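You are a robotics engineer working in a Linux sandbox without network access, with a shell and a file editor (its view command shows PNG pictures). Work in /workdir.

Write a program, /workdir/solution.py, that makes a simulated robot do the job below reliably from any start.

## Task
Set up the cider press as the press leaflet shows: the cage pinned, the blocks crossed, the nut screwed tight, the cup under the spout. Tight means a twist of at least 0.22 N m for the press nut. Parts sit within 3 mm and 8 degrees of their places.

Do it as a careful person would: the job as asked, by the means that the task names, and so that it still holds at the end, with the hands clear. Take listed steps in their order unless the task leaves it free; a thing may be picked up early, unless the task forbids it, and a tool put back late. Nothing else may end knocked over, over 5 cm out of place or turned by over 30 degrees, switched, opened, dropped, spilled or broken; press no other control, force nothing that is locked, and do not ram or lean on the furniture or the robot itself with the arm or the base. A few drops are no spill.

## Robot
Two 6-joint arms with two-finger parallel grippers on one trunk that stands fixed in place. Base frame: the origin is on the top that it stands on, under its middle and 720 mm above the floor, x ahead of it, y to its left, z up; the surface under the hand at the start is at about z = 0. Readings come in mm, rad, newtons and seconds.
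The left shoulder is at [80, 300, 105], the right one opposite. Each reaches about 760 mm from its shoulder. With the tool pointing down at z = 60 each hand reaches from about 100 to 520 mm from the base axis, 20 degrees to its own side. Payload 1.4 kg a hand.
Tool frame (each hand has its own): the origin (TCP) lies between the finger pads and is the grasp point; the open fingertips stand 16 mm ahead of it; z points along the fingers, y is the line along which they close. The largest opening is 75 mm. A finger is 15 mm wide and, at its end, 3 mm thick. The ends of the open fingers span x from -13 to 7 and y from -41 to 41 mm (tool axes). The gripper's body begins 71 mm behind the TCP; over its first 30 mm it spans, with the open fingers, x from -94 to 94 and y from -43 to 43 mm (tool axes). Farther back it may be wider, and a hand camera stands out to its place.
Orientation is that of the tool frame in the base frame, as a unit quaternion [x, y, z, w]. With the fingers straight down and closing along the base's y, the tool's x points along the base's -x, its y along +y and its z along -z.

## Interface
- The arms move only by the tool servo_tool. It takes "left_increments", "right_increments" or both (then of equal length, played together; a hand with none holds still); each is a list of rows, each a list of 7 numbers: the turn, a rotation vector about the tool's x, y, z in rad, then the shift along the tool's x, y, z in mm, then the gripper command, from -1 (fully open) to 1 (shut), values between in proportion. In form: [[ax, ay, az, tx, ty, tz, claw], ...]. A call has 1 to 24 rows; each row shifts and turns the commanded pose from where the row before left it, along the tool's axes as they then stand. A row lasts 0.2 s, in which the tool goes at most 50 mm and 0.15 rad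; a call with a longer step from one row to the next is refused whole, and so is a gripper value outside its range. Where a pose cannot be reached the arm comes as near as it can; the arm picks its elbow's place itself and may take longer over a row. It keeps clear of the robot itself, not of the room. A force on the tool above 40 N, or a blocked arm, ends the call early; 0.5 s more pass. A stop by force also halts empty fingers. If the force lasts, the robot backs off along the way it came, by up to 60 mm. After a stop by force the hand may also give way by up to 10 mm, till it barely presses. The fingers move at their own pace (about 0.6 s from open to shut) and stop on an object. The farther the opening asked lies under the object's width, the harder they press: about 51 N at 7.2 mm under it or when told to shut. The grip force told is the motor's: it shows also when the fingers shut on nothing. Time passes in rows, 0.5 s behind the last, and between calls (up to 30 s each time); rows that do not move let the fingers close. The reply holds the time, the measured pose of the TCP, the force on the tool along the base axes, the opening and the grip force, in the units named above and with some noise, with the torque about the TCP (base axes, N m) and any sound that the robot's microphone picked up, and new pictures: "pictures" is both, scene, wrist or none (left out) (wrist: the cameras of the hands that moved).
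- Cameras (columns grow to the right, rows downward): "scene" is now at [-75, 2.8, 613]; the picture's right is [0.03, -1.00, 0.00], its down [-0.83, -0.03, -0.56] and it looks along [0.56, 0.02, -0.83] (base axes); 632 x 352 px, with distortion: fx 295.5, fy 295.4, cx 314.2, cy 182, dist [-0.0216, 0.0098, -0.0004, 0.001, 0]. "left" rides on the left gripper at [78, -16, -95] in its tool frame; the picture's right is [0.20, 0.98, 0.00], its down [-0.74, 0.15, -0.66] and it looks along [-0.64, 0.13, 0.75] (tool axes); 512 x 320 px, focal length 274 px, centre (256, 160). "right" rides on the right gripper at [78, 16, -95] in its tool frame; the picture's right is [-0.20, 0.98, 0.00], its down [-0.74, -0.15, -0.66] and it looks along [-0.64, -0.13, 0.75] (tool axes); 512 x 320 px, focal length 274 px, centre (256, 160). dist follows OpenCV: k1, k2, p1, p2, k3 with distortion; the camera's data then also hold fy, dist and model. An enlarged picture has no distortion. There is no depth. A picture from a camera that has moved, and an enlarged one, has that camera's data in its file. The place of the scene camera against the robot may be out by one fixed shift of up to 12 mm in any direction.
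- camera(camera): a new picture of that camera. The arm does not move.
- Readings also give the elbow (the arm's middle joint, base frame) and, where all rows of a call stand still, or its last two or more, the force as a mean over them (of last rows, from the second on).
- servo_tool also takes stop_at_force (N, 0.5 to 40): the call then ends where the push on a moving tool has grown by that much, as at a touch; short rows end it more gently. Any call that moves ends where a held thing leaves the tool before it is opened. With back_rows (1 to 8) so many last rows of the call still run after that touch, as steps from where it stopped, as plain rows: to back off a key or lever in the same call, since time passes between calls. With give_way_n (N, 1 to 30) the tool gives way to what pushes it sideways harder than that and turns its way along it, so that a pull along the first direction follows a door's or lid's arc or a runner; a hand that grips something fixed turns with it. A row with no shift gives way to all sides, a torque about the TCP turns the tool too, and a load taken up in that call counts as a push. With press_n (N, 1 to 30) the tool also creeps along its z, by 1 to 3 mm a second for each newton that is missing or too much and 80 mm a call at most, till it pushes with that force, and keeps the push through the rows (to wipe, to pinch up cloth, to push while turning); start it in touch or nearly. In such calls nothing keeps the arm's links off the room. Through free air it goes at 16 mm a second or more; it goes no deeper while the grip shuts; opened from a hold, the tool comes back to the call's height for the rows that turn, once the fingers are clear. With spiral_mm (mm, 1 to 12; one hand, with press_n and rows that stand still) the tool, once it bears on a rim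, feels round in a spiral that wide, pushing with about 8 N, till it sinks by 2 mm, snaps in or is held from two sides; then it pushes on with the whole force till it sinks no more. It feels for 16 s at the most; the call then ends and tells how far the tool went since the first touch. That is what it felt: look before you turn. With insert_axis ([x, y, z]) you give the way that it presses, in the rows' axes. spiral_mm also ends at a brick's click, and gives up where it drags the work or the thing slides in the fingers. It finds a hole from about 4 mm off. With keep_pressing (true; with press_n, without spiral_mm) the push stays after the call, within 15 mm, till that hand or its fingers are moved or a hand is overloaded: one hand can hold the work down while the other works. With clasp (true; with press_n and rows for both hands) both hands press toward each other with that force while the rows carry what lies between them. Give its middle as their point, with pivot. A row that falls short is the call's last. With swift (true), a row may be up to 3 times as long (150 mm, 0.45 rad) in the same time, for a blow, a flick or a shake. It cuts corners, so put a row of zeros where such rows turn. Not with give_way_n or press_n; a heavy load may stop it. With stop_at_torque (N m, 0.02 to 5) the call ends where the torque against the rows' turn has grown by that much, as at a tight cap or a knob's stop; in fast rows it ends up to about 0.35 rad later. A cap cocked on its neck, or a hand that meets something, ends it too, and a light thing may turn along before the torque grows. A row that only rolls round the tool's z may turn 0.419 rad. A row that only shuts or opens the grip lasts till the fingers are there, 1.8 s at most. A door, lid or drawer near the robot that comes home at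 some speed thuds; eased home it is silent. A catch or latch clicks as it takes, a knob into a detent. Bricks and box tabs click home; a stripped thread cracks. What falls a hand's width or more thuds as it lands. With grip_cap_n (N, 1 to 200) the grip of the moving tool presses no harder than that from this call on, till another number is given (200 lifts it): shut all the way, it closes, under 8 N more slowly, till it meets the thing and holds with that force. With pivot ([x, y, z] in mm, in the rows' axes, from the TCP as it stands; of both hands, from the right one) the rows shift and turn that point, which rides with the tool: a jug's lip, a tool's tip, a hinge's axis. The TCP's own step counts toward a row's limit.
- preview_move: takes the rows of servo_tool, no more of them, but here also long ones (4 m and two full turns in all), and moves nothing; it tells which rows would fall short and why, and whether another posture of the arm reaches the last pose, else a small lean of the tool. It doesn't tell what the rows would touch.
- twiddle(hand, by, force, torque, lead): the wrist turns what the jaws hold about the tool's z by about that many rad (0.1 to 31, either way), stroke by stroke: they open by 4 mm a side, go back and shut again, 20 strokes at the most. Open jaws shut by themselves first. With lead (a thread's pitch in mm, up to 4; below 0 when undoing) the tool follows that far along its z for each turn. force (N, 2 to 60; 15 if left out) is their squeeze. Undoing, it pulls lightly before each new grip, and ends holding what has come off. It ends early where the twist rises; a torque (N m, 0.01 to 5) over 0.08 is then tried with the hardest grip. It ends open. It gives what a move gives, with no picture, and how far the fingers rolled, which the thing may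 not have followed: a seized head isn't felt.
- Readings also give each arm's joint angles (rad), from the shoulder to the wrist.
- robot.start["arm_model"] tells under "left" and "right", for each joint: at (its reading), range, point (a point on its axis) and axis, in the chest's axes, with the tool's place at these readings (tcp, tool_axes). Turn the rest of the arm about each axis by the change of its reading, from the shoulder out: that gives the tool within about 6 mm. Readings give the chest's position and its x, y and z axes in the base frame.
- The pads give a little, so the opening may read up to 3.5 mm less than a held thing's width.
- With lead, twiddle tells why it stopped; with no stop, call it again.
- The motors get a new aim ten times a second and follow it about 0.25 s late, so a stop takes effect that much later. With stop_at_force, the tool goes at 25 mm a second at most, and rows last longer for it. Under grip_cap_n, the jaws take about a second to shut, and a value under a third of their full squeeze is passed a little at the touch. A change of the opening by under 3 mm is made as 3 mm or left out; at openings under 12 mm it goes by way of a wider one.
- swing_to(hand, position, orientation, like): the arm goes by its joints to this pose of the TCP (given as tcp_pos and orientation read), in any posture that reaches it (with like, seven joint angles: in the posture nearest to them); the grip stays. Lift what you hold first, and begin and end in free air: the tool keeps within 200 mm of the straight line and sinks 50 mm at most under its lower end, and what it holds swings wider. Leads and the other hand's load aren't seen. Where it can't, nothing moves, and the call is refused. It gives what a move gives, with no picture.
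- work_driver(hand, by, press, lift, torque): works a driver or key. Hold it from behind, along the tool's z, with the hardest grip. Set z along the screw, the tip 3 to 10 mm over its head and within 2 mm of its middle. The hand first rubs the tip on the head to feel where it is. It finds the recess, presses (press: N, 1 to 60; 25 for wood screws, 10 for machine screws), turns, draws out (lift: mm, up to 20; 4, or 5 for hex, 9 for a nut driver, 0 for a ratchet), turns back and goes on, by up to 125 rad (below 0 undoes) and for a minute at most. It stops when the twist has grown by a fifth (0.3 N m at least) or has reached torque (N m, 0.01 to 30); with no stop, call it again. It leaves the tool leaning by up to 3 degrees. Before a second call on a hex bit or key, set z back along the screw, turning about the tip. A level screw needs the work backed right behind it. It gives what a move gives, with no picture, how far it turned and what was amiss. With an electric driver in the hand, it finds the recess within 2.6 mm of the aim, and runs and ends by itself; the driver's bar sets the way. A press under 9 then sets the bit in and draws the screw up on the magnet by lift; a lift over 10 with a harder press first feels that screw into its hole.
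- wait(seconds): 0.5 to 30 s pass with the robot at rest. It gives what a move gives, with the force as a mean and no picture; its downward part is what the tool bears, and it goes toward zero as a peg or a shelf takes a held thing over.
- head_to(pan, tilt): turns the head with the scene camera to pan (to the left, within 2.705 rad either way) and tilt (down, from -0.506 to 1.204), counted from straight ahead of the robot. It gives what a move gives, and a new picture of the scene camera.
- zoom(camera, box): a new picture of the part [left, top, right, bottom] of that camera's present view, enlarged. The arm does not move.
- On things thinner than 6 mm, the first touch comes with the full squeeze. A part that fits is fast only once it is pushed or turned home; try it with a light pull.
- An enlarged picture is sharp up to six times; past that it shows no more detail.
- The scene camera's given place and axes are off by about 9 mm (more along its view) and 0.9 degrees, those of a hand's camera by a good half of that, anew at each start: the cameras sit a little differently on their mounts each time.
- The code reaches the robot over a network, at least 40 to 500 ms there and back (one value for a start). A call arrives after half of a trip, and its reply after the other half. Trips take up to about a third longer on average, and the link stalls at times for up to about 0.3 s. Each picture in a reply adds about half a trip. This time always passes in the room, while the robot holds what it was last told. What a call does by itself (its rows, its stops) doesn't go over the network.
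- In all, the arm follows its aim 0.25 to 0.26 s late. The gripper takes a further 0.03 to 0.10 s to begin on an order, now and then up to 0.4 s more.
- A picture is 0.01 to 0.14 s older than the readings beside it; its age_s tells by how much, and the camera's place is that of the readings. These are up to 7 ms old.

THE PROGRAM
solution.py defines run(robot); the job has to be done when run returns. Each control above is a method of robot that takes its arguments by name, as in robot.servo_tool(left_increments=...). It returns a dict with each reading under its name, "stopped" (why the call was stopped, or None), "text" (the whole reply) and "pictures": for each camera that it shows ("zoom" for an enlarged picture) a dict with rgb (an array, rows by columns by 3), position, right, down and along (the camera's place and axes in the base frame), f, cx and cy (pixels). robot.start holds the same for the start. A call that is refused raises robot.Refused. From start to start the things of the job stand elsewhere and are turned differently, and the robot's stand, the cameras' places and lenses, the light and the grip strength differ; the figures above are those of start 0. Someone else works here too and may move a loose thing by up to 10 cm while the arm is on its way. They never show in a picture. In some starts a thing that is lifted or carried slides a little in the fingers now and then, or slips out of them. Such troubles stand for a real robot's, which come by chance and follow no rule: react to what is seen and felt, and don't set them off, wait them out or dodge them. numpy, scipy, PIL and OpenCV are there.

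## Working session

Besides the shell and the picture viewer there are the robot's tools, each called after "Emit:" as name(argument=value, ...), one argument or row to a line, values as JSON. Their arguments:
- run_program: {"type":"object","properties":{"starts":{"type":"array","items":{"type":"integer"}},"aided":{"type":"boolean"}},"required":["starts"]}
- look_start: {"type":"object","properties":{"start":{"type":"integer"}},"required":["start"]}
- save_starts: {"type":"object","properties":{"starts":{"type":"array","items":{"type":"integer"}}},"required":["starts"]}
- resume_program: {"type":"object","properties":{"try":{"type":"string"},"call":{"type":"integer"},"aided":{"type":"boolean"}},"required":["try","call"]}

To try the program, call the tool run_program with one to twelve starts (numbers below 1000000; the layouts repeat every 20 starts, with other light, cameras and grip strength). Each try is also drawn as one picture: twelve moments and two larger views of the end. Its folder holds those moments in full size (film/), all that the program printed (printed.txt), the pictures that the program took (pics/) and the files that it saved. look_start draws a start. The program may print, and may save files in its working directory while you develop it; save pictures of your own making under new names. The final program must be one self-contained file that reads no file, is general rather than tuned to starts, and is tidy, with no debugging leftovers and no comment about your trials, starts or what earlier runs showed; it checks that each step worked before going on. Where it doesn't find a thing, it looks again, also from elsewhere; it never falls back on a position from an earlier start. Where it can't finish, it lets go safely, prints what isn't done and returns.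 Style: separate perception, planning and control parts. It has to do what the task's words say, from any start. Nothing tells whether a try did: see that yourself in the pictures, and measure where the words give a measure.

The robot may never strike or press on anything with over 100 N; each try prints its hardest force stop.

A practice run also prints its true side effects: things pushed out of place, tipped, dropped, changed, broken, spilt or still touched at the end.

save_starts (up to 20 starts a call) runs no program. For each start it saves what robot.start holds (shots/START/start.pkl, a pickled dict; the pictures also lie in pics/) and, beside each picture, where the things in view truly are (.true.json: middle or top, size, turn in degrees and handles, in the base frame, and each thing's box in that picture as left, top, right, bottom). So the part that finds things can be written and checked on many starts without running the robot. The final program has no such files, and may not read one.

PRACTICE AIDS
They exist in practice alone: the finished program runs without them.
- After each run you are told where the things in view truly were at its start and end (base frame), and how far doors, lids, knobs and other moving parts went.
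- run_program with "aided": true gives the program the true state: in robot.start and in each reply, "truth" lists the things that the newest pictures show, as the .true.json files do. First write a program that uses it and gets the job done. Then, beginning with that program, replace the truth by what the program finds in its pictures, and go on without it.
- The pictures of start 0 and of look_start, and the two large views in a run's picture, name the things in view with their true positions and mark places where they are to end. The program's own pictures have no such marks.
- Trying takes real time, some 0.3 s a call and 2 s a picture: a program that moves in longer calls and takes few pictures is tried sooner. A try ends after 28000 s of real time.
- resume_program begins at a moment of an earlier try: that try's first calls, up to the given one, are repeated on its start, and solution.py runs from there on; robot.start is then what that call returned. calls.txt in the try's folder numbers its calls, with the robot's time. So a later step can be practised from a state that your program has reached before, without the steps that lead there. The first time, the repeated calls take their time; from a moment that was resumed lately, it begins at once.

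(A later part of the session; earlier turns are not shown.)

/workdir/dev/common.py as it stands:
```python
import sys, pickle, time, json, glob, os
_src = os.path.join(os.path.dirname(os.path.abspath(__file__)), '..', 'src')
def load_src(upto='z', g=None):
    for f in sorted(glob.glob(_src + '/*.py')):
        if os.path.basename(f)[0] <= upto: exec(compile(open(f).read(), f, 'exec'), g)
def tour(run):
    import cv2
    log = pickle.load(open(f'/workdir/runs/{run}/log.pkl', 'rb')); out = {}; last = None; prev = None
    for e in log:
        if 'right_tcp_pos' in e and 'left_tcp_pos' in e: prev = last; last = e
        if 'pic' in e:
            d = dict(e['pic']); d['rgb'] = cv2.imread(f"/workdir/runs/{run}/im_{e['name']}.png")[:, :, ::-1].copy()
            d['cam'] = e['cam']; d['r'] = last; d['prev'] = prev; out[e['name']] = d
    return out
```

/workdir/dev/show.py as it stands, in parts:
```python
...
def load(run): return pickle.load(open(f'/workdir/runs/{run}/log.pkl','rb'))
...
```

```bash
cd /workdir/dev; export OMP_NUM_THREADS=1; cat > twist2.py <<'EOF'
from show import *
import glob
out=[]
for f in sorted(glob.glob('/workdir/runs/02[234]_*/log.pkl')):
    run=f.split('/')[-2]; LOG,EV=load(run)
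    ss=[e['call'] for e in EV if e['tag']=='>screw']
    if not ss: continue
    seq=[(i,x) for i,(n,kw,r) in enumerate(LOG) for x in r.get('truth',[]) if x['name']=='press nut']
    key=[k for k in seq[0][1] if 'turn' in k or 'yaw' in k][0]
    land=[e['call'] for e in EV if e['tag']=='<land' and e['call']<ss[0]][-1]
    a=[x for i,x in seq if i<=land][-1]; b=[x for i,x in seq if i<=ss[0]][-1]; c=seq[-1][1]
    out.append((int(run.split('start')[1])%20,'%s: %.0f,%.0f->%.0f d%.0f'%(run.split('start')[1],a[key],b[key],c[key],(b[key]-c[key]+90)%180-90)))
out=[o[1] for o in sorted(out)]
print('\n'.join(' | '.join(out[i:i+5]) for i in range(0,len(out),5))); print(seq[-1][1])
EOF
python3 twist2.py
```

```text
100: -122,-123->-159 d36 | 120: -137,-137->-171 d34 | 121: -150,-149->165 d46 | 61: -150,-150->164 d46 | 122: 31,31->-9 d40
62: 31,31->-7 d38 | 103: 31,31->-3 d34 | 124: 32,32->-15 d47 | 24: 31,31->-9 d40 | 105: 30,30->-1 d31
125: 30,30->-4 d34 | 65: 32,32->-16 d48 | 85: 30,30->-16 d46 | 106: 31,31->-13 d44 | 107: 30,30->-16 d46
108: 31,31->-16 d47 | 128: 30,30->-17 d47 | 88: 16,16->-21 d37 | 129: 31,31->-14 d45 | 69: 16,16->-30 d46
130: 16,16->-32 d48 | 70: 1,0->-48 d48 | 111: 31,31->-7 d38 | 112: 31,31->-17 d48 | 113: 31,31->-3 d34
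134: 31,31->-17 d48 | 34: 31,31->-16 d47 | 115: 30,30->-7 d37 | 135: 31,31->-17 d48 | 116: 46,46->-1 d47
137: 31,31->-17 d48 | 17: 31,31->-15 d46 | 118: 16,16->-30 d46 | 139: 31,31->-5 d36 | 19: 31,31->-8 d39
{'name': 'press nut', 'centre': [292.0, -155.0, 199.0], 'size': [80.0, 32.0, 26.0], 'yaw': -5.0, 'tilt': 0, 'foot_top_z': [186.0, 212.0]}
```

```bash
cd /workdir; ls; ls dev; wc -l src/*.py solution.py; cat dev/rec.py
```

```text
build.py
dev
old
pics
runs
shots
solution.py
src
start0
tmp
alias.py
armfit.py
armfit2.py
blocks.py
cage.py
cal2.py
cal3.py
cal4.py
camoff.py
camoff2.py
common.py
creep.py
cross.py
cup.py
det0.py
dims.py
edge.py
exp8.py
exp9.py
explore.py
eyes.py
fake.py
fake1.py
falls.py
feet.py
finds.py
finds2.py
finds3.py
fing.py
first.py
gauge.py
handsearch.py
hyst.py
ident.py
jumps.py
kin.py
lag.py
lag2.py
lag3.py
lag4.py
lagfit.py
lagfit2.py
lay.py
leaps.py
look.py
mkcreep.py
mklay.py
mont.py
moved.py
moves.py
moves2.py
near.py
nutend.py
ops8.py
ov.py
perc.py
pivot.py
placed.py
places.py
plan0.py
plan1.py
plan2.py
plan_view.py
pred.py
pushes.py
rec.py
refind.py
rel.py
replay.py
sagfit.py
selfgap.py
selfscan.py
show.py
slips.py
state.py
stats.py
stats2.py
sub.py
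surv.py
t1.py
t2.py
t3.py
t4.py
t5.py
t6.py
t7.py
table.py
tmpq.py
tq.py
track.py
turntest.py
twist.py
twist2.py
wall.py
wall2.py
ways.py
why.py
   185 src/a_geometry.py
   468 src/b_shapes.py
   254 src/c_vision.py
   192 src/d_search.py
   296 src/e_world.py
   278 src/f_watch.py
   615 src/g_plan.py
   160 src/h_control.py
   322 src/i_skills.py
   324 src/j_job.py
  3094 solution.py
  6188 total
# ---- practice add-on: watchdog + recorder
import signal, pickle, time, traceback
LOG = []; EVENTS = []; STATE = {'calls': 0, 'job': None, 'depth': 0}
class Recorder:
    def __init__(self, robot):
        self.robot, self.start, self.Refused = robot, robot.start, robot.Refused
        LOG.append(('start', {}, self.strip(robot.start)))
    def strip(self, r):
        e = {k: v for k, v in r.items() if k not in ('pictures', 'text')}
        e['pictures'] = {c: {k: v for k, v in p.items() if k != 'rgb'} for c, p in r.get('pictures', {}).items()}
        if r.get('stopped') or any(w in r.get('text', '') for w in ('sound', 'heard', 'microphone')): e['text'] = r.get('text')
        return e
    def __getattr__(self, name):
        def call(**kw):
            STATE['calls'] += 1
            try: r = getattr(self.robot, name)(**kw)
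            except self.Refused as e:
                LOG.append((name, kw, {'refused': str(e)})); raise
            LOG.append((name, kw, self.strip(r))); return r
        return call
def snapshot():
    w = STATE['job'].world
    return [(t.kind.name, w.pose(t), t.hand, t.lost, t.fitted, t.turns, t.fallen) for t in w.things]
def note(tag, **data):
    EVENTS.append(dict(tag=tag, call=STATE['calls'], **data))
def label_of(a):
    out = []
    for x in a:
        x = getattr(x, 'thing', x)
        out.append(x if isinstance(x, str) else str(getattr(x, 'name', None) or getattr(getattr(x, 'kind', None), 'name', '')))
    return ' '.join(filter(None, out))
def traced(cls, name):
    inner = getattr(cls, name)
    def outer(self, *a, **k):
        t = time.process_time(); label = label_of(a)
        if a and isinstance(a[0], Transfer): label += ' %s %.1f%s' % (a[0].hand, a[0].cost, ' via' * (a[0].spot is not None))
        note('>' + name, label=label)
        try: return inner(self, *a, **k)
        except Trouble as e: note('!' + name, label=str(e)); raise
        finally: note('<' + name, label=label, cpu=time.process_time() - t)
    setattr(cls, name, outer)
def pack(x):
    w = STATE['job'].world
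    if isinstance(x, Thing): return {'thing': w.things.index(x) if x in w.things else None}
    if isinstance(x, Picture): return {'picture': x.camera}
    return type(x)(map(pack, x)) if isinstance(x, (list, tuple)) else x
def logged(cls, name):
    inner = getattr(cls, name)
    def outer(self, *a, **k):
        top = not STATE['depth'] and STATE['job']
        if top: e = dict(tag='op', op=name, args=pack(a), kw=k, before=snapshot(), fallen=[x.name for x in STATE['job'].watcher.fallen])
        STATE['depth'] += 1
        try: r = inner(self, *a, **k)
        finally: STATE['depth'] -= 1
        if top:
            w = STATE['job'].world
            EVENTS.append(dict(e, call=STATE['calls'], after=snapshot(), result=pack(r), tools={h: w.tool(h) for h in SIDE}, joints={h: w.filter.value[h, 'joints'].copy() for h in SIDE}, feet={h: w.filter.value[h, 'foot'].copy() for h in SIDE},
                               eye=next((w.eye(x) for x in a if isinstance(x, Picture)), w.eye(Picture(self.scene, 'scene')) if name == 'survey' else None)))
        return r
    setattr(cls, name, outer)
def recorded(robot, main, limit=10500):
    def boom(*a): raise RuntimeError('watchdog')
    signal.signal(signal.SIGALRM, boom); signal.alarm(limit)
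    for name in ('begin', 'do', 'recover', 'look_for', 'look_again', 'screw', 'adjust', 'review', 'make_room', 'leave'): traced(Job, name)
    for name in ('take', 'lower', 'land', 'let_go', 'drag', 'stir', 'stroke', 'set_down', 'withdraw'): traced(Skills, name)
    for name in ('observe', 'calibrate', 'survey', 'search', 'find_turn'): logged(Watcher, name)
    for name in ('turn_frame', 'attach', 'detach', 'jolt', 'loosen', 'seat'): logged(World, name)
    try:
        STATE['job'] = job = Job(Recorder(robot)); main(job)
    except Exception: print(traceback.format_exc()[-700:])
    signal.alarm(0)
    pickle.dump((LOG, EVENTS), open('log.pkl', 'wb'))
def start_id(robot):
    return {295.5: 0, 276.4: 1, 238.8: 2, 282.9: 3, 229.6: 4, 272.0: 5, 234.1: 6, 251.2: 7, 238.6: 8, 248.5: 9, 271.7: 10, 229.5: 11, 240.0: 12, 230.0: 13, 253.5: 14, 244.6: 15, 296.8: 16, 221.0: 17, 282.1: 18, 275.8: 19}.get(round(robot.start['pictures']['scene']['f'], 1), -1)
def run(robot):
    recorded(robot, lambda job: job.run())
```

```bash
cd /workdir; grep -n "def \|^[A-Z_]* = " src/i_skills.py src/j_job.py; cat dev/twist2.py; cat dev/twist.py
```

```text
src/i_skills.py:8:HUB_SQUEEZE = 46.0  # N; with this the pads slip round the nut's hub at about twice the twist that is asked
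src/i_skills.py:9:MOST_TIPPING = 0.12  # rad; of a load in the fingers, on its way into its place
src/i_skills.py:10:LAST_TURN = 0.55  # rad; about twice as far as a seated nut still follows the pads
src/i_skills.py:14:    def __init__(self, world, watcher, planner, arms):
src/i_skills.py:21:    def go(self, hand, q):
src/i_skills.py:27:    def go_to(self, hand, T):
src/i_skills.py:32:    def park(self):
src/i_skills.py:35:    def unfold(self):
src/i_skills.py:42:    def withdraw(self, hand):
src/i_skills.py:55:    def back_off(self, hand, near):
src/i_skills.py:60:    def look_from(self, hand, point, distance=330.0):
src/i_skills.py:68:    def fail(self, hand, tool, why):
src/i_skills.py:74:    def approach(self, hand, T, tool):
src/i_skills.py:83:    def grasp(self, hand, thing, grip, squeeze):
src/i_skills.py:88:        def check_place():
src/i_skills.py:92:        def check_room(room):
src/i_skills.py:121:    def take(self, plan):
src/i_skills.py:133:    def drag(self, thing, hand, tool, shift, after):
src/i_skills.py:156:    def carrying(self, site, spin, shift):
src/i_skills.py:160:    def align(self, site, target, within, free):
src/i_skills.py:175:    def descend(self, site, spin, way, surely):
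src/i_skills.py:190:    def land(self, site, spin, exactly):
src/i_skills.py:209:    def lower(self, site, surely=True):
src/i_skills.py:234:    def check_load(self, site, T):
src/i_skills.py:242:    def let_go(self, site):
src/i_skills.py:252:    def put(self, site, surely=True):
src/i_skills.py:257:    def set_down(self, thing):
src/i_skills.py:267:    def note_turn(self, nut, angle, doubt):
src/i_skills.py:274:    def stir(self, nut, angle, landmarks):
src/i_skills.py:292:    def stroke(self, nut, landmarks):
src/i_skills.py:300:        def turned():
src/i_skills.py:303:        def turn(by, pace, twist):
src/i_skills.py:318:    def find_nut(self, hand, nut, landmarks):
src/j_job.py:11:    def __init__(self, robot):
src/j_job.py:19:    def begin(self):
src/j_job.py:37:    def look_round(self, *kinds):
src/j_job.py:52:    def look_for(self, kind):
src/j_job.py:60:    def look_again(self, kind):
src/j_job.py:73:    def review(self):
src/j_job.py:90:    def press(self):
src/j_job.py:95:    def height(self, thing):
src/j_job.py:98:    def goal(self, step):
src/j_job.py:108:    def occupant(self, step):
src/j_job.py:116:    def halves(self):
src/j_job.py:119:    def loose(self, kind):
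src/j_job.py:123:    def in_place(self, step):
src/j_job.py:134:    def covers(self, step):
src/j_job.py:138:    def pushed_off(self, step):
src/j_job.py:144:    def locked(self, step):
src/j_job.py:149:    def next_step(self):
src/j_job.py:155:    def way(self, step):
src/j_job.py:162:    def landmarks(self, step):
src/j_job.py:167:    def site(self, step, thing, way=None, turned=None):
src/j_job.py:173:    def plan(self, step):
src/j_job.py:181:    def pull_near(self, kind):
src/j_job.py:186:    def dare_more(self, _):
src/j_job.py:189:    def make_room(self):
src/j_job.py:200:    def bring(self, step):
src/j_job.py:221:    def take_up(self, thing, way):
src/j_job.py:227:    def adjust(self, step, thing):
src/j_job.py:232:    def screw(self, step, nut):
src/j_job.py:234:        def turns_left():
src/j_job.py:246:    def do(self, step):
src/j_job.py:260:    def recover(self):
src/j_job.py:275:    def advance(self):
src/j_job.py:292:    def leave(self):
src/j_job.py:303:    def report(self):
src/j_job.py:308:    def run(self):
src/j_job.py:323:def run(robot):
from show import *
import glob
out=[]
for f in sorted(glob.glob('/workdir/runs/02[234]_*/log.pkl')):
    run=f.split('/')[-2]; LOG,EV=load(run)
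    ss=[e['call'] for e in EV if e['tag']=='>screw']
    if not ss: continue
    seq=[(i,x) for i,(n,kw,r) in enumerate(LOG) for x in r.get('truth',[]) if x['name']=='press nut']
    key=[k for k in seq[0][1] if 'turn' in k or 'yaw' in k][0]
    land=[e['call'] for e in EV if e['tag']=='<land' and e['call']<ss[0]][-1]
    a=[x for i,x in seq if i<=land][-1]; b=[x for i,x in seq if i<=ss[0]][-1]; c=seq[-1][1]
    out.append((int(run.split('start')[1])%20,'%s: %.0f,%.0f->%.0f d%.0f'%(run.split('start')[1],a[key],b[key],c[key],(b[key]-c[key]+90)%180-90)))
out=[o[1] for o in sorted(out)]
print('\n'.join(' | '.join(out[i:i+5]) for i in range(0,len(out),5))); print(seq[-1][1])
"""twist.py: the last stroke: stops, the hand's turn and the nut's true turn"""
from show import *
import glob,re
for f in sorted(glob.glob('/workdir/runs/02[34]_*/log.pkl')):
    run=f.split('/')[-2]; LOG,EV=load(run)
    s=[e['call'] for e in EV if e['tag']=='>stroke'][-1]; t=[e['call'] for e in EV if e['tag']=='<stroke'][-1]
    calls=[i for i in range(s,t+1) if 'stop_at_torque' in LOG[i][1]]; h='left' if 'left_increments' in LOG[calls[0]][1] else 'right'
    def nut(i,step):
        while True:
            for x in LOG[i][2].get('truth',[]):
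                if x['name']=='press nut': return x
            i+=step
    prev=next(c[2] for c in LOG[calls[0]-1::-1] if h+'_tcp_pos' in c[2]); a0=heading(read_pose(prev,h)); n0=nut(calls[0]-1,-1); n1=nut(t,-1)
    key=[k for k in n0 if 'turn' in k or 'yaw' in k][0]
    line=' '.join('[%.2f hand %.0f Mz %.2f %s]'%(LOG[i][1]['stop_at_torque'],np.degrees(wrap(a0-heading(read_pose(LOG[i][2],h)))),LOG[i][2][h+'_wrist_torque'][2],'STOP' if LOG[i][2].get('stopped') else '') for i in calls)
    print(run[9:],h[0],line,'nut %.0f'%((n0[key]-n1[key]+20)%180-20),'z',n1['centre'][2])
print(LOG[calls[0]][2].get('stopped'))
```

```bash
cd /workdir; cat src/i_skills.py
```

```text
# ======================================================================================
# Control: taking, putting and screwing, guided by the pictures
# ======================================================================================

SEATED_TWIST, MOST_TWIST = 0.25, 0.62  # N m, beyond the joints' own friction
HUB_SQUEEZE = 46.0  # N; with this the pads slip round the nut's hub at about twice the twist that is asked
MOST_TIPPING = 0.12  # rad; of a load in the fingers, on its way into its place
LAST_TURN = 0.55  # rad; about twice as far as a seated nut still follows the pads


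class Skills:
    def __init__(self, world, watcher, planner, arms):
        self.world, self.watcher, self.planner, self.arms = world, watcher, planner, arms
        self.origin = []  # the place on the table that the load came from, if it did
        self.source = (np.eye(4), False)  # the tool's pose when it took the load; whether that was a part of the press

    # ---- getting about

    def go(self, hand, q):
        other = next(h for h in SIDE if h != hand)
        for mover, goal in ((other, PARK), (hand, q)):
            if not self.planner.parked(mover) if goal is PARK else abs(self.world.joints(mover) - goal).max() > 0.01:
                self.arms.travel(mover, self.planner.route(mover, goal, self.arms.load[mover]))

    def go_to(self, hand, T):
        if joint_room(self.planner.posture(hand, T)) < -0.02:
            raise Trouble("a pose is out of reach")
        self.go(hand, inverse(hand, T))

    def park(self):
        self.go("left", PARK)

    def unfold(self):
        """From the start, both arms go up and back, out of the head's view."""
        world, arms = self.world, self.arms
        for hand in SIDE:
            arms.follow(hand, [(shifted(world.read[hand], 70 * UP) @ pose(R=ry(-0.45)), FAST)])
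            arms.travel(hand, [(world.joints(hand) + (PARK - world.joints(hand)) * n / 12, 1.0) for n in range(1, 13)])

    def withdraw(self, hand):
        """Takes a hand up from whatever it is at. A load that has hardly left its place stays there."""
        world, arms, thing = self.world, self.arms, self.arms.load[hand]
        if not self.planner.parked(hand):
            arms.relax(hand)
            if thing and arms.miss(hand, self.source[0], 1) < 9:
                arms.glide(hand, self.source[:1], SLOW)
                arms.release(hand, arms.width[hand] + RELEASE_ROOM)
                thing.fitted = self.source[1]
            elif not thing and arms.claw[hand] == 1 and world.gap[hand] > 3:
                arms.move_fingers(hand, world.gap[hand] + 10)
            arms.travel(hand, [(raised(hand, world.joints(hand), height), 0.2) for height in (20, 40)])

    def back_off(self, hand, near):
        """Takes the fingers out by way of a near pose, to where the hand's camera sees what they have left."""
        hover = self.planner.hover_pose(hand, near, round(self.world.gap[hand]), self.planner.obstacles(hand))
        self.arms.glide(hand, [near, hover], 9)

    def look_from(self, hand, point, distance=330.0):
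        """Brings a hand's camera to see a point and gives its picture; None if there is no such view."""
        q = self.planner.view(hand, np.array(point, float), distance)
        if q is not None:
            self.arms.set_gap(hand, 75)
            self.go(hand, q)
            return self.watcher.hand_picture(hand)

    def fail(self, hand, tool, why):
        """Gives up a move. The planner then prefers other poses of the tool, and the arm's place is checked anew."""
        self.planner.shunned.append((hand, tool))
        self.world.distrust(hand)
        raise Trouble(why)

    def approach(self, hand, T, tool):
        """Goes to a pose from which the hand is to go on to a tool pose."""
        try:
            self.go_to(hand, T)
        except Trouble as trouble:
            self.fail(hand, tool, str(trouble))

    # ---- taking

    def grasp(self, hand, thing, grip, squeeze):
        """Brings the open fingers round a thing, looking on the way, and shuts them."""
        world, planner, arms, name = self.world, self.planner, self.arms, thing.kind.name
        planned = world.pose(thing)

        def check_place():
            if thing.lost or norm((world.pose(thing) - planned)[:3, 3]) > 14:
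                raise Trouble(f"the {name} is not where it was")

        def check_room(room):
            if room < -3.5:
                raise Trouble(f"there is no room for the fingers at the {name}")

        if world.doubt(hand, planned @ grip.tool) > 4:
            if picture := self.look_from(hand, world.centre(thing), 260):
                self.watcher.observe(picture, [thing], most=8)
                check_place()
        wide = grip.opening(PICK_ROOM)
        arms.set_gap(hand, wide)
        hover = planner.hover_pose(hand, near_pose(world.pose(thing), grip), wide, planner.obstacles(hand))
        self.approach(hand, hover, planned @ grip.tool)
        self.watcher.look(hand, [thing])
        check_place()
        near = near_pose(world.pose(thing), grip)
        check_room(planner.clearance(hand, inverse(hand, near, stretch=True), wide, planner.obstacles(hand, [thing])))
        arms.glide(hand, [near])
        shown = self.watcher.sees(hand, thing)
        check_place()
        T = world.pose(thing)
        if not shown:
            self.fail(hand, T @ grip.tool, f"the {name} does not show before the fingers")
        check_room(planner.pick_site(thing, [10 * UP]).clearance(hand, grip, T))
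        arrived = arms.settle(hand, near_pose(T, grip), 2.0, 25)
        if not arrived or arms.glide(hand, [T @ grip.tool], SLOW, stop_at_force=TOUCH) or not arms.settle(hand, T @ grip.tool, 1.1):
            self.fail(hand, T @ grip.tool, f"the fingers did not get to the {name}")
        if not arms.shut(hand, grip, squeeze):
            self.fail(hand, T @ grip.tool, f"the fingers did not shut well on the {name}")

    def take(self, plan):
        world, arms, hand, thing = self.world, self.arms, plan.hand, plan.thing
        fitted = thing.fitted
        world.turn_frame(thing, plan.spin)
        self.grasp(hand, thing, plan.grip, CUP_SQUEEZE if thing.kind is CUP else FULL_SQUEEZE)
        self.origin, self.source = [] if fitted else [world.pose(thing)], (world.tool(hand), fitted)
        arms.take_load(hand, thing, plan.grip)
        way = [shifted(world.tool(hand), shift) for shift in reversed(plan.way)]
        if arms.glide(hand, way, 8, stop_at_force=30 if fitted else None) or norm((world.tool(hand) - way[-1])[:3, 3]) > 20:
            raise Trouble(f"the {thing.kind.name} does not come free")
        self.watcher.look(hand, [thing])

    def drag(self, thing, hand, tool, shift, after):
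        """Slides a thing along the table with a fingertip, toward the pose that it is to have after that."""
        world, arms, planned = self.world, self.arms, self.world.centre(thing)
        arms.set_gap(hand, 0)
        self.approach(hand, shifted(tool, 20 * UP), tool)
        if not self.watcher.inspect(hand, thing) or norm(world.centre(thing) - planned) > 14:
            self.fail(hand, tool, f"the {thing.kind.name} is not where it was")
        tool = shifted(tool, world.centre(thing) - planned)
        arms.settle(hand, shifted(tool, 20 * UP), 1.0, 25)
        arms.glide(hand, [tool], SLOW)
        arms.settle(hand, tool, 0.8)
        first = world.tool(hand)
        arms.glide(hand, [shifted(first, s - TIP_DIP * UP) for s in (0 * UP, shift)], SLOW, stop_at_force=TOUCH)
        T, gone = world.pose(thing), (world.tool(hand) - first)[:3, 3] * [1, 1, 0]
        world.turn_frame(thing, inv(T) @ (shifted(after, gone - shift) if norm(gone) > 0.6 * norm(shift) else shifted(T, gone)))
        world.loosen(thing, 5, 0.2)
        arms.glide(hand, [shifted(world.tool(hand), -3 * unit(shift))], SLOW)
        self.back_off(hand, shifted(world.tool(hand), 30 * UP))
        if not self.watcher.inspect(hand, thing):
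            self.fail(hand, tool, f"the {thing.kind.name} did not follow the finger")

    # ---- putting

    def carrying(self, site, spin, shift):
        """The tool's pose that has the load at a site but for a shift, by the latest estimate."""
        return shifted(site.goal() @ spin, shift) @ self.arms.grip(site.thing.hand).tool

    def align(self, site, target, within, free):
        """Looks and corrects until the load is at a target, which moves with the estimate. Tells whether it got there.
        Unless it is in free air, a load that has tipped in the fingers has caught on something."""
        thing, hand = site.thing, site.thing.hand
        held = self.arms.grip(hand).tool
        for _ in range(3):
            self.watcher.inspect(hand, thing, site.landmarks)
            small = self.arms.miss(hand, target()) < within + 1.2
            caught = not free and tilt(self.arms.grip(hand).tool @ inv(held)) > MOST_TIPPING
            if caught or not self.arms.settle(hand, target(), within, 40 if free else 10):
                return False
            if small:
                break
        return True

    def descend(self, site, spin, way, surely):
        """Carries the load along a way to a site. Gives the tool's poses at the points that it has reached."""
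        hand, trail = site.thing.hand, []
        for n, shift in enumerate(way):
            target = functools.partial(self.carrying, site, spin, shift)
            precise = n > 0 and norm(shift[:2]) < 14 and (n < 2 or shift[2] < 17)
            if n > 0 and self.arms.glide(hand, [target()], SLOW, stop_at_force=TOUCH):
                break
            if not self.align(site, target, 0.85 if precise else 1.6, free=n == 0):
                break
            if surely:
                self.check_load(site, site.goal() @ spin)
            trail.append(self.world.tool(hand))
        return trail

    def land(self, site, spin, exactly):
        """Sets the load on its ground. Pushed along there it would drag that too, so it is put right by small hops.
        Tells whether it is down."""
        world, arms, thing, hand = self.world, self.arms, site.thing, site.thing.hand
        target = functools.partial(self.carrying, site, spin, site.way[-1] * [1, 1, 0] + 0.3 * UP)
        arms.glide(hand, [target()], SLOW, stop_at_force=TOUCH)
        for n in range(3):
            arms.hand_over(hand)
            self.watcher.inspect(hand, thing, site.landmarks)
            if arms.above(hand, target()) > 1.6:
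                arms.glide(hand, [shifted(world.tool(hand), -min(arms.above(hand, target()), 6) * UP)], SLOW, bear=False)
            if arms.above(hand, target()) > 3.2 or arms.miss(hand, target(), 0) > 7:
                return False
            if not exactly or arms.miss(hand, target(), 0) < 1.1 + 0.25 * n:
                break
            level = shifted(target(), arms.above(hand, target()) * UP)
            arms.glide(hand, [shifted(world.tool(hand), 5 * UP), shifted(level, 5 * UP), level], CREEP)
        return True

    def lower(self, site, surely=True):
        """Brings the load down at a site. Where it meets something it backs out and tries again, aiming away from the side
        that it had strayed to. If it need not go surely to its place, it stays where it meets the ground."""
        world, arms, thing, hand = self.world, self.arms, site.thing, site.thing.hand
        way = np.array(site.way)
        for _ in range(3):
            index = site.best(hand, arms.grip(hand), -3.5)[1]
            if index is None:
                raise Trouble(f"the {thing.kind.name} cannot be put down as it is held")
            spin = site.spins[index]
            if arms.miss(hand, self.carrying(site, spin, way[0])) > 12:
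                self.go_to(hand, self.carrying(site, spin, way[0]))
            world.loosen(thing, 1.0, 0.03)
            trail = self.descend(site, spin, way, surely)
            n = min(len(trail), len(way) - 1)
            if len(trail) == len(way) and (self.land(site, spin, surely and thing.kind not in GUIDED) or not surely):
                return
            strayed = arms.offsets(hand, self.carrying(site, spin, site.way[n])).mean(0)[:2]
            if n > 0 and norm(strayed) < 4:
                way[n - 1:n + 1, :2] -= 0.6 * strayed.clip(-2, 2)
            world.jolt(0.5, 0.005)
            arms.relax(hand)
            arms.glide(hand, trail[::-1], 8)
        self.fail(hand, self.carrying(site, spin, 0 * UP), f"the {thing.kind.name} does not go into its place")

    def check_load(self, site, T):
        thing, hand = site.thing, site.thing.hand
        for mark in site.landmarks:
            if mark.lost or (mark.kind is PRESS and mark.misses > 1):
                raise Trouble(f"the {mark.kind.name} is not where it was")
        if thing.misses > 3 or site.clearance(hand, self.arms.grip(hand), T) < -4.5:
            raise Trouble(f"the {thing.kind.name} has slid in the fingers")

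    def let_go(self, site):
        world, arms, thing, hand = self.world, self.arms, site.thing, site.thing.hand
        grip, T = arms.grip(hand), world.pose(thing)
        arms.release(hand, site.opening(hand, grip, T))
        thing.fitted = bool(site.landmarks) and thing.kind is not CUP
        self.back_off(hand, near_pose(T, grip))
        for neighbour in site.landmarks[1:]:
            world.loosen(neighbour, 0.6)
        return self.watcher.inspect(hand, thing, site.landmarks)

    def put(self, site, surely=True):
        """Puts the load down at a site. Tells whether it shows there afterwards."""
        self.lower(site, surely)
        return self.let_go(site)

    def set_down(self, thing):
        """Puts the load back where it came from, or else on a free spot."""
        site = self.planner.aside(thing, self.arms.grip(thing.hand), self.origin)
        self.origin = []
        if not site:
            raise Trouble(f"there is no spot for the {thing.kind.name}")
        self.put(site, surely=False)

    # ---- screwing

    def note_turn(self, nut, angle, doubt):
        """Takes in that the nut has been turned clockwise."""
        nut.turns += angle / (2 * np.pi)
        self.world.turn_frame(nut, pose([0, 0, -PITCH * angle / (2 * np.pi)], rz(-angle)))
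        self.world.loosen(nut, 0.2 + 0.06 * angle, [0.005, 0.005, doubt])
        self.world.jolt(0.4, 0.01)

    def stir(self, nut, angle, landmarks):
        """Runs the loose nut down its thread: one fingertip goes round and pushes a wing."""
        world, arms, (hand, R) = self.world, self.arms, self.planner.stir(nut)
        arms.set_gap(hand, 0)
        self.go_to(hand, shifted(stirring(world.pose(nut), R, heading(world.pose(nut)) + np.pi / 2), 28 * UP))
        self.find_nut(hand, nut, landmarks)
        T = world.pose(nut)
        circle = [shifted(stirring(T, R, heading(T) + np.pi / 2 - a), -UP * PITCH * a / (2 * np.pi))
                  for a in np.linspace(0, angle + 1.3, round(6 * angle) + 8)]
        arms.settle(hand, shifted(circle[0], 28 * UP), 1.5, 90)
        if arms.glide(hand, circle[:1], SLOW, stop_at_force=TOUCH) or not arms.settle(hand, circle[0], 1.5):
            raise Trouble("the fingertip did not get between the nut's wings")
        self.note_turn(nut, angle, 0.3)
        if arms.glide(hand, circle[1:] + circle[-2:-5:-1], 9):
            raise Trouble("the fingertip was stopped on its way round")
        self.back_off(hand, shifted(circle[-4], 26 * UP))
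        self.find_nut(hand, nut, landmarks)

    def stroke(self, nut, landmarks):
        """Turns the nut by its hub as far as the arm goes. Where the twist rises it goes on until the nut stays behind
        while the pads slip round it; that is kept short, as a lasting twist shifts the stack. Tells whether it is tight."""
        world, arms, (hand, grip, spin, angle) = self.world, self.arms, self.planner.stroke(nut)
        world.turn_frame(nut, spin)
        self.grasp(hand, nut, grip, HUB_SQUEEZE)
        first = world.tool(hand)

        def turned():
            return -wrap(heading(world.tool(hand) @ inv(first)) + angle / 2) + angle / 2

        def turn(by, pace, twist):
            axis, T = pose(world.pose(nut)[:3, 3]), world.tool(hand)
            arc = [axis @ pose([0, 0, -PITCH * a / (2 * np.pi)], rz(-a)) @ inv(axis) @ T for a in np.linspace(0, by, round(8 * by) + 2)]
            return arms.glide(hand, arc[1:], pace, stop_at_torque=twist) and "torque grew" in arms.readings["stopped"]

        seated = turn(angle, TURNING, SEATED_TWIST)
        hard = seated and turn(np.clip(angle + 0.1 - turned(), 0.1, LAST_TURN), STEADY, MOST_TWIST)
        self.note_turn(nut, turned(), 0.05)
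        unslipped = heading(world.pose(nut))
        arms.move_fingers(hand, grip.opening(PICK_ROOM))
        self.back_off(hand, shifted(world.tool(hand), 28 * UP))
        shown = self.find_nut(hand, nut, landmarks)
        slip = wrap(2 * (heading(world.pose(nut)) - unslipped)) / 2
        return hard or (seated and shown and 0.18 < slip < 0.9)

    def find_nut(self, hand, nut, landmarks):
        """Looks how the nut stands after it has been turned. Tells whether it shows."""
        pictures = [self.watcher.hand_picture(hand), self.watcher.scene_picture(self.world.centre(nut), 65)]
        self.watcher.find_turn(nut, pictures)
        return any([nut in self.watcher.observe(picture, [*landmarks, nut]) for picture in pictures])
```

```bash
cd /workdir; sed -n 195,324p src/j_job.py; grep -n "def stroke" -A45 src/g_plan.py
```

```text
                if norm((world.centre(thing) - press[:3, 3])[:2]) < 290 and not planner.taking(planner.pick_site(thing, ahead=ahead), 3.5):
                    if plan := planner.transfer(planner.pick_site(thing), self.site(step, thing), ahead):
                        self.skills.take(plan)
                        self.skills.put(planner.spot_site(thing, plan.spot, RELEASE_ROOM), surely=False)

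    def bring(self, step):
        """Takes a part, anew from a spot on the table if no one grip will do, and puts it in its place."""
        skills = self.skills
        for _ in range(5):
            self.planner.least_room = USUAL_ROOM
            plan = self.plan(step)
            for remedy in (self.look_again, self.pull_near, self.dare_more, self.pull_near):
                if not plan:
                    remedy(step.kind)
                    plan = self.plan(step)
            if not plan:
                raise Trouble(f"no {step.kind.name} is found within reach")
            skills.take(plan)
            if plan.spot is None:
                return skills.put(self.site(step, plan.thing))
            skills.put(self.planner.spot_site(plan.thing, plan.spot, RELEASE_ROOM), surely=False)
            if tilt(plan.spot) > 0.1:
                plan.thing.fallen = True
                self.recover()
        raise Trouble(f"no grip on the {step.kind.name} suits its place")

    def take_up(self, thing, way):
        plan = self.planner.taking(self.planner.pick_site(thing, way))
        if not plan:
            raise Trouble(f"the fingers cannot get at the {thing.kind.name}")
        self.skills.take(plan)

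    def adjust(self, step, thing):
        """Lifts a part a little and puts it right."""
        self.take_up(thing, [3 * UP])
        return self.skills.put(self.site(step, thing, [3 * UP], [step.nearest_spin(self.world.pose(thing), self.goal(step))]))

    def screw(self, step, nut):
        """Runs the nut down till about a turn is left, and does the rest in a grip, which does not push the press."""
        def turns_left():
            return (min(self.height(nut), THREAD_START - PITCH * nut.turns) - NUT_SEAT) / PITCH

        self.watcher.find_turn(nut, [self.watcher.scene_picture(self.world.centre(nut), 65)])
        for _ in range(MOST_NUT_MOVES):
            if turns_left() > 1.5:
                self.skills.stir(nut, 2 * np.pi * min(turns_left() - 0.85, 3.0), self.landmarks(step))
            elif self.skills.stroke(nut, self.landmarks(step)):
                self.tight = True
                return
        raise Trouble("the nut does not seat")

    def do(self, step):
        thing = self.occupant(step)
        sideways, upward, angle = step.misfit(self.world.pose(thing), self.goal(step)) if thing else (np.inf,) * 3
        if step.kind is NUT and thing and (thing.turns or (sideways < 3 and upward < 3 and angle < 0.12)):
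            return self.screw(step, thing)
        for other in self.covers(step):
            if cover := self.occupant(other):
                other.passed = False
                self.take_up(cover, self.way(other))
                self.skills.set_down(cover)
        near = sideways < 8 and abs(upward) < 3 and step.kind not in (PIN, NUT)
        if not (self.adjust(step, thing) if near else self.bring(step)):
            raise Trouble(f"{step.name} does not show in its place")

    def recover(self):
        """Gets the hands free and clear, and looks at everything anew."""
        world, skills, watcher = self.world, self.skills, self.watcher
        for hand in SIDE:
            skills.withdraw(hand)
            if self.arms.load[hand]:
                skills.set_down(self.arms.load[hand])
        skills.park()
        world.jolt(1.0, 0.02)
        for thing in [thing for thing in world.things if thing.fallen]:
            world.things.remove(thing)
            watcher.fallen.add(thing.kind)
            watcher.search_fall(world.centre(thing))
        watcher.survey()

    def advance(self):
        """Does the first step that is not done. Tells whether there is more to do."""
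        if not self.world.of_kind(PRESS):
            self.look_for(PRESS)
        self.review()
        step = self.next_step()
        if not step or step.tries == MOST_TRIES:
            return False
        if step is self.steps[0]:
            self.make_room()
        unsure = any(thing.evidence < GOOD_FIND for thing in self.loose(step.kind))
        if step.tries in ((1, 3, 5, 7) if unsure else (2, 4, 6)) and not self.occupant(step):
            self.look_again(step.kind)
        step.tries, step.passed = step.tries + 1, False
        self.do(step)
        return True

    def leave(self):
        """Lets go of whatever is still held, as low as the hand gets, and takes the hands clear."""
        for hand in SIDE:
            if self.arms.load[hand]:
                thing = self.arms.load[hand]
                drop = apply(self.world.pose(thing), thing.shape.hull)[:, 2].min()
                self.arms.glide(hand, [shifted(self.world.tool(hand), -drop * UP)], SLOW, stop_at_force=8)
                self.arms.release(hand, self.arms.width[hand] + PICK_ROOM)
                self.skills.withdraw(hand)
        self.skills.park()

    def report(self):
        found = self.world.of_kind(PRESS)
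        left = [step.name for step in self.steps if not (found and self.in_place(step))]
        print("Not done: " + ", ".join(left) + "." if left else "The press is set up.")

    def run(self):
        action, troubles = self.begin, 0
        while action and troubles < MOST_TROUBLES:
            try:
                action = None if action() is False else self.advance
            except Trouble as trouble:
                print(f"Trouble: {trouble}.")
                action, troubles = self.recover, troubles + 1
        try:
            self.leave()
        except Trouble as trouble:
            print(f"Trouble: {trouble}.")
        self.report()


def run(robot):
    Job(robot).run()
479:    def stroke(self, nut):
480-        """How to take the nut by its hub so as to turn it farthest clockwise, and how far that is."""
481-        pick, step, found = self.pick_site(nut, [24 * UP]), 0.15, []
482-        for hand, grip in self.choices(nut):
483-            for cost, index in pick.reach(hand, grip) if grip.width == HUB else ():
484-                tools = (pick.poses[index] @ pose(R=rz(-step * n)) @ grip.tool for n in range(1, 23))
485-                easy = itertools.takewhile(lambda T: max(self.effort(hand, shifted(T, z * UP)) for z in (0, 28)) < 0.8, tools)
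486-                found.append((cost + grip.cost + 0.8 * self.parked(hand), hand, grip, index, list(easy)))
487-        best = (np.inf, None, 0.0)
488-        for cost, hand, grip, index, tools in sorted(found, key=lambda f: f[0] - 2 * step * len(f[4])):
489-            if cost - 2 * step * len(tools) < best[0] and pick.clearance(hand, grip, pick.poses[index]) > 1:
490-                free = list(itertools.takewhile(lambda T: self.passable(
491-                    hand, [T, shifted(T, 28 * UP)], grip.opening(PICK_ROOM), pick.obstacles[hand]), tools))
492-                if len(free) > 1 and cost - 2 * step * len(free) < best[0]:
493-                    best = (cost - 2 * step * len(free), (hand, grip, pick.spins[index]), step * len(free))
494-        if best[1] is None:
495-            raise Trouble("no grip can turn the nut")
496-        return (*best[1], best[2])
497-
498-    # ---- moving through free air
499-
500-    def exposure(self, hand, q, load):
501-        """By how much a load is higher than it should be carried so near the table's edge."""
502-        T = forward(hand, q) @ self.world.filter.value[load]
503-        height = min(apply(T, load.shape.hull)[:, 2].min(), 150)
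504-        return max(height - 0.6 * self.world.table_room(apply(T, load.shape.centre)), 0)
505-
506-    def vias(self, hand, q, load):
507-        """The postures by which an arm may leave or reach this one, each with the length of its detour."""
508-        found = [(height, raised(hand, q, height)) for height in (0, 30, 60, 100, 150, 220)]
509-        found += [(40 + 400 * angle, swung(q, angle)) for angle in (0.2, 0.4, 0.7, 1.2)]
510-        tool = forward(hand, q)
511-        if load and self.world.table_room(tool[:3, 3]) < 230:
512-            inward = unit((self.world.table - tool)[:3, 3] * [1, 1, 0])
513-            for length, height in itertools.product((70, 140), (5, 35, 70)):
514-                posture = inverse(hand, shifted(tool, length * inward + height * UP))
515-                found += [(height, posture)] if joint_room(posture) > 0.1 else []
516-        return found
517-
518-    def route(self, hand, goal, load=None):
519-        """The postures by which an arm gets to a goal posture, each with its share of the wanted room."""
520-        world = self.world
521-        start, obstacles = world.joints(hand), self.obstacles(hand, parked=False)
522-        solids = load and load.shape.solids.at(world.filter.value[load])
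523-        wanted, gap = 16 + 2 * min(world.doubt(hand), 15), round(world.gap[hand])
524-
```

```bash
cd /workdir/dev; export OMP_NUM_THREADS=1; python3 twist.py; python3 twist2.py
```

```text
100 r [0.25 hand 13 Mz -0.07 STOP] [0.62 hand 40 Mz 0.02 STOP] nut 27 z 199.0
103 r [0.25 hand 80 Mz 0.09 ] [0.25 hand 92 Mz 0.00 STOP] [0.62 hand 101 Mz 0.09 STOP] nut 102 z 199.0
105 r [0.25 hand 66 Mz 0.01 STOP] [0.62 hand 95 Mz 0.31 ] nut 77 z 199.0
106 r [0.25 hand 48 Mz -0.11 STOP] [0.62 hand 76 Mz 0.13 STOP] nut 61 z 199.0
107 r [0.25 hand 1 Mz -0.13 STOP] [0.62 hand 32 Mz 0.37 ] nut 6 z 199.0
108 r [0.25 hand 1 Mz 0.00 STOP] [0.62 hand 28 Mz 0.14 STOP] nut 13 z 199.0
111 r [0.25 hand 33 Mz -0.14 STOP] [0.62 hand 51 Mz -0.04 STOP] nut 49 z 199.0
112 l [0.25 hand 0 Mz 0.06 STOP] [0.62 hand 3 Mz 0.06 STOP] nut 2 z 199.0
113 r [0.25 hand 72 Mz -0.01 STOP] [0.62 hand 101 Mz 0.31 ] nut 88 z 199.0
115 r [0.25 hand 0 Mz -0.21 STOP] [0.62 hand 15 Mz -0.03 STOP] nut 1 z 199.0
116 r [0.25 hand 44 Mz -0.07 STOP] [0.62 hand 61 Mz 0.06 STOP] nut 56 z 199.0
118 l [0.25 hand 1 Mz -0.10 STOP] [0.62 hand 12 Mz 0.09 STOP] nut 11 z 199.0
120 r [0.25 hand 24 Mz -0.05 STOP] [0.62 hand 51 Mz 0.11 STOP] nut 38 z 199.0
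121 r [0.25 hand 1 Mz -0.05 STOP] [0.62 hand 14 Mz 0.13 STOP] nut 12 z 199.0
122 r [0.25 hand 0 Mz -0.16 STOP] [0.62 hand 17 Mz -0.14 STOP] nut 3 z 199.0
124 r [0.25 hand 71 Mz -0.06 STOP] [0.62 hand 82 Mz 0.23 STOP] nut 81 z 199.0
125 r [0.25 hand 71 Mz -0.08 STOP] [0.62 hand 100 Mz 0.41 ] nut 82 z 199.0
128 r [0.25 hand 73 Mz -0.07 STOP] [0.62 hand 93 Mz -0.08 STOP] nut 89 z 199.0
129 r [0.25 hand 1 Mz -0.14 STOP] [0.62 hand 8 Mz -0.05 STOP] nut 7 z 199.0
130 l [0.25 hand 1 Mz -0.18 STOP] [0.62 hand 12 Mz 0.18 STOP] nut 11 z 199.0
134 r [0.25 hand 1 Mz -0.18 STOP] [0.62 hand 29 Mz 0.09 STOP] nut 14 z 199.0
135 r [0.25 hand 75 Mz 0.22 ] [0.25 hand 89 Mz 0.02 STOP] [0.62 hand 96 Mz 0.16 STOP] nut 101 z 199.0
137 l [0.25 hand 1 Mz -0.06 STOP] [0.62 hand 3 Mz 0.15 STOP] nut 2 z 199.0
139 r [0.25 hand 65 Mz -0.03 STOP] [0.62 hand 81 Mz 0.15 STOP] nut 76 z 199.0
stopped in row 16 (right hand): the torque grew by the amount asked; the commanded pose is now the measured one
100: -122,-123->-159 d36 | 120: -137,-137->-171 d34 | 121: -150,-149->165 d46 | 61: -150,-150->164 d46 | 122: 31,31->-9 d40
62: 31,31->-7 d38 | 103: 31,31->-3 d34 | 124: 32,32->-15 d47 | 24: 31,31->-9 d40 | 105: 30,30->-1 d31
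125: 30,30->-4 d34 | 65: 32,32->-16 d48 | 85: 30,30->-16 d46 | 106: 31,31->-13 d44 | 107: 30,30->-16 d46
108: 31,31->-16 d47 | 128: 30,30->-17 d47 | 88: 16,16->-21 d37 | 129: 31,31->-14 d45 | 69: 16,16->-30 d46
130: 16,16->-32 d48 | 70: 1,0->-48 d48 | 111: 31,31->-7 d38 | 112: 31,31->-17 d48 | 113: 31,31->-3 d34
134: 31,31->-17 d48 | 34: 31,31->-16 d47 | 115: 30,30->-7 d37 | 135: 31,31->-17 d48 | 116: 46,46->-1 d47
137: 31,31->-17 d48 | 17: 31,31->-15 d46 | 118: 16,16->-30 d46 | 139: 31,31->-5 d36 | 19: 31,31->-8 d39
{'name': 'press nut', 'centre': [292.0, -155.0, 199.0], 'size': [80.0, 32.0, 26.0], 'yaw': -5.0, 'tilt': 0, 'foot_top_z': [186.0, 212.0]}
```

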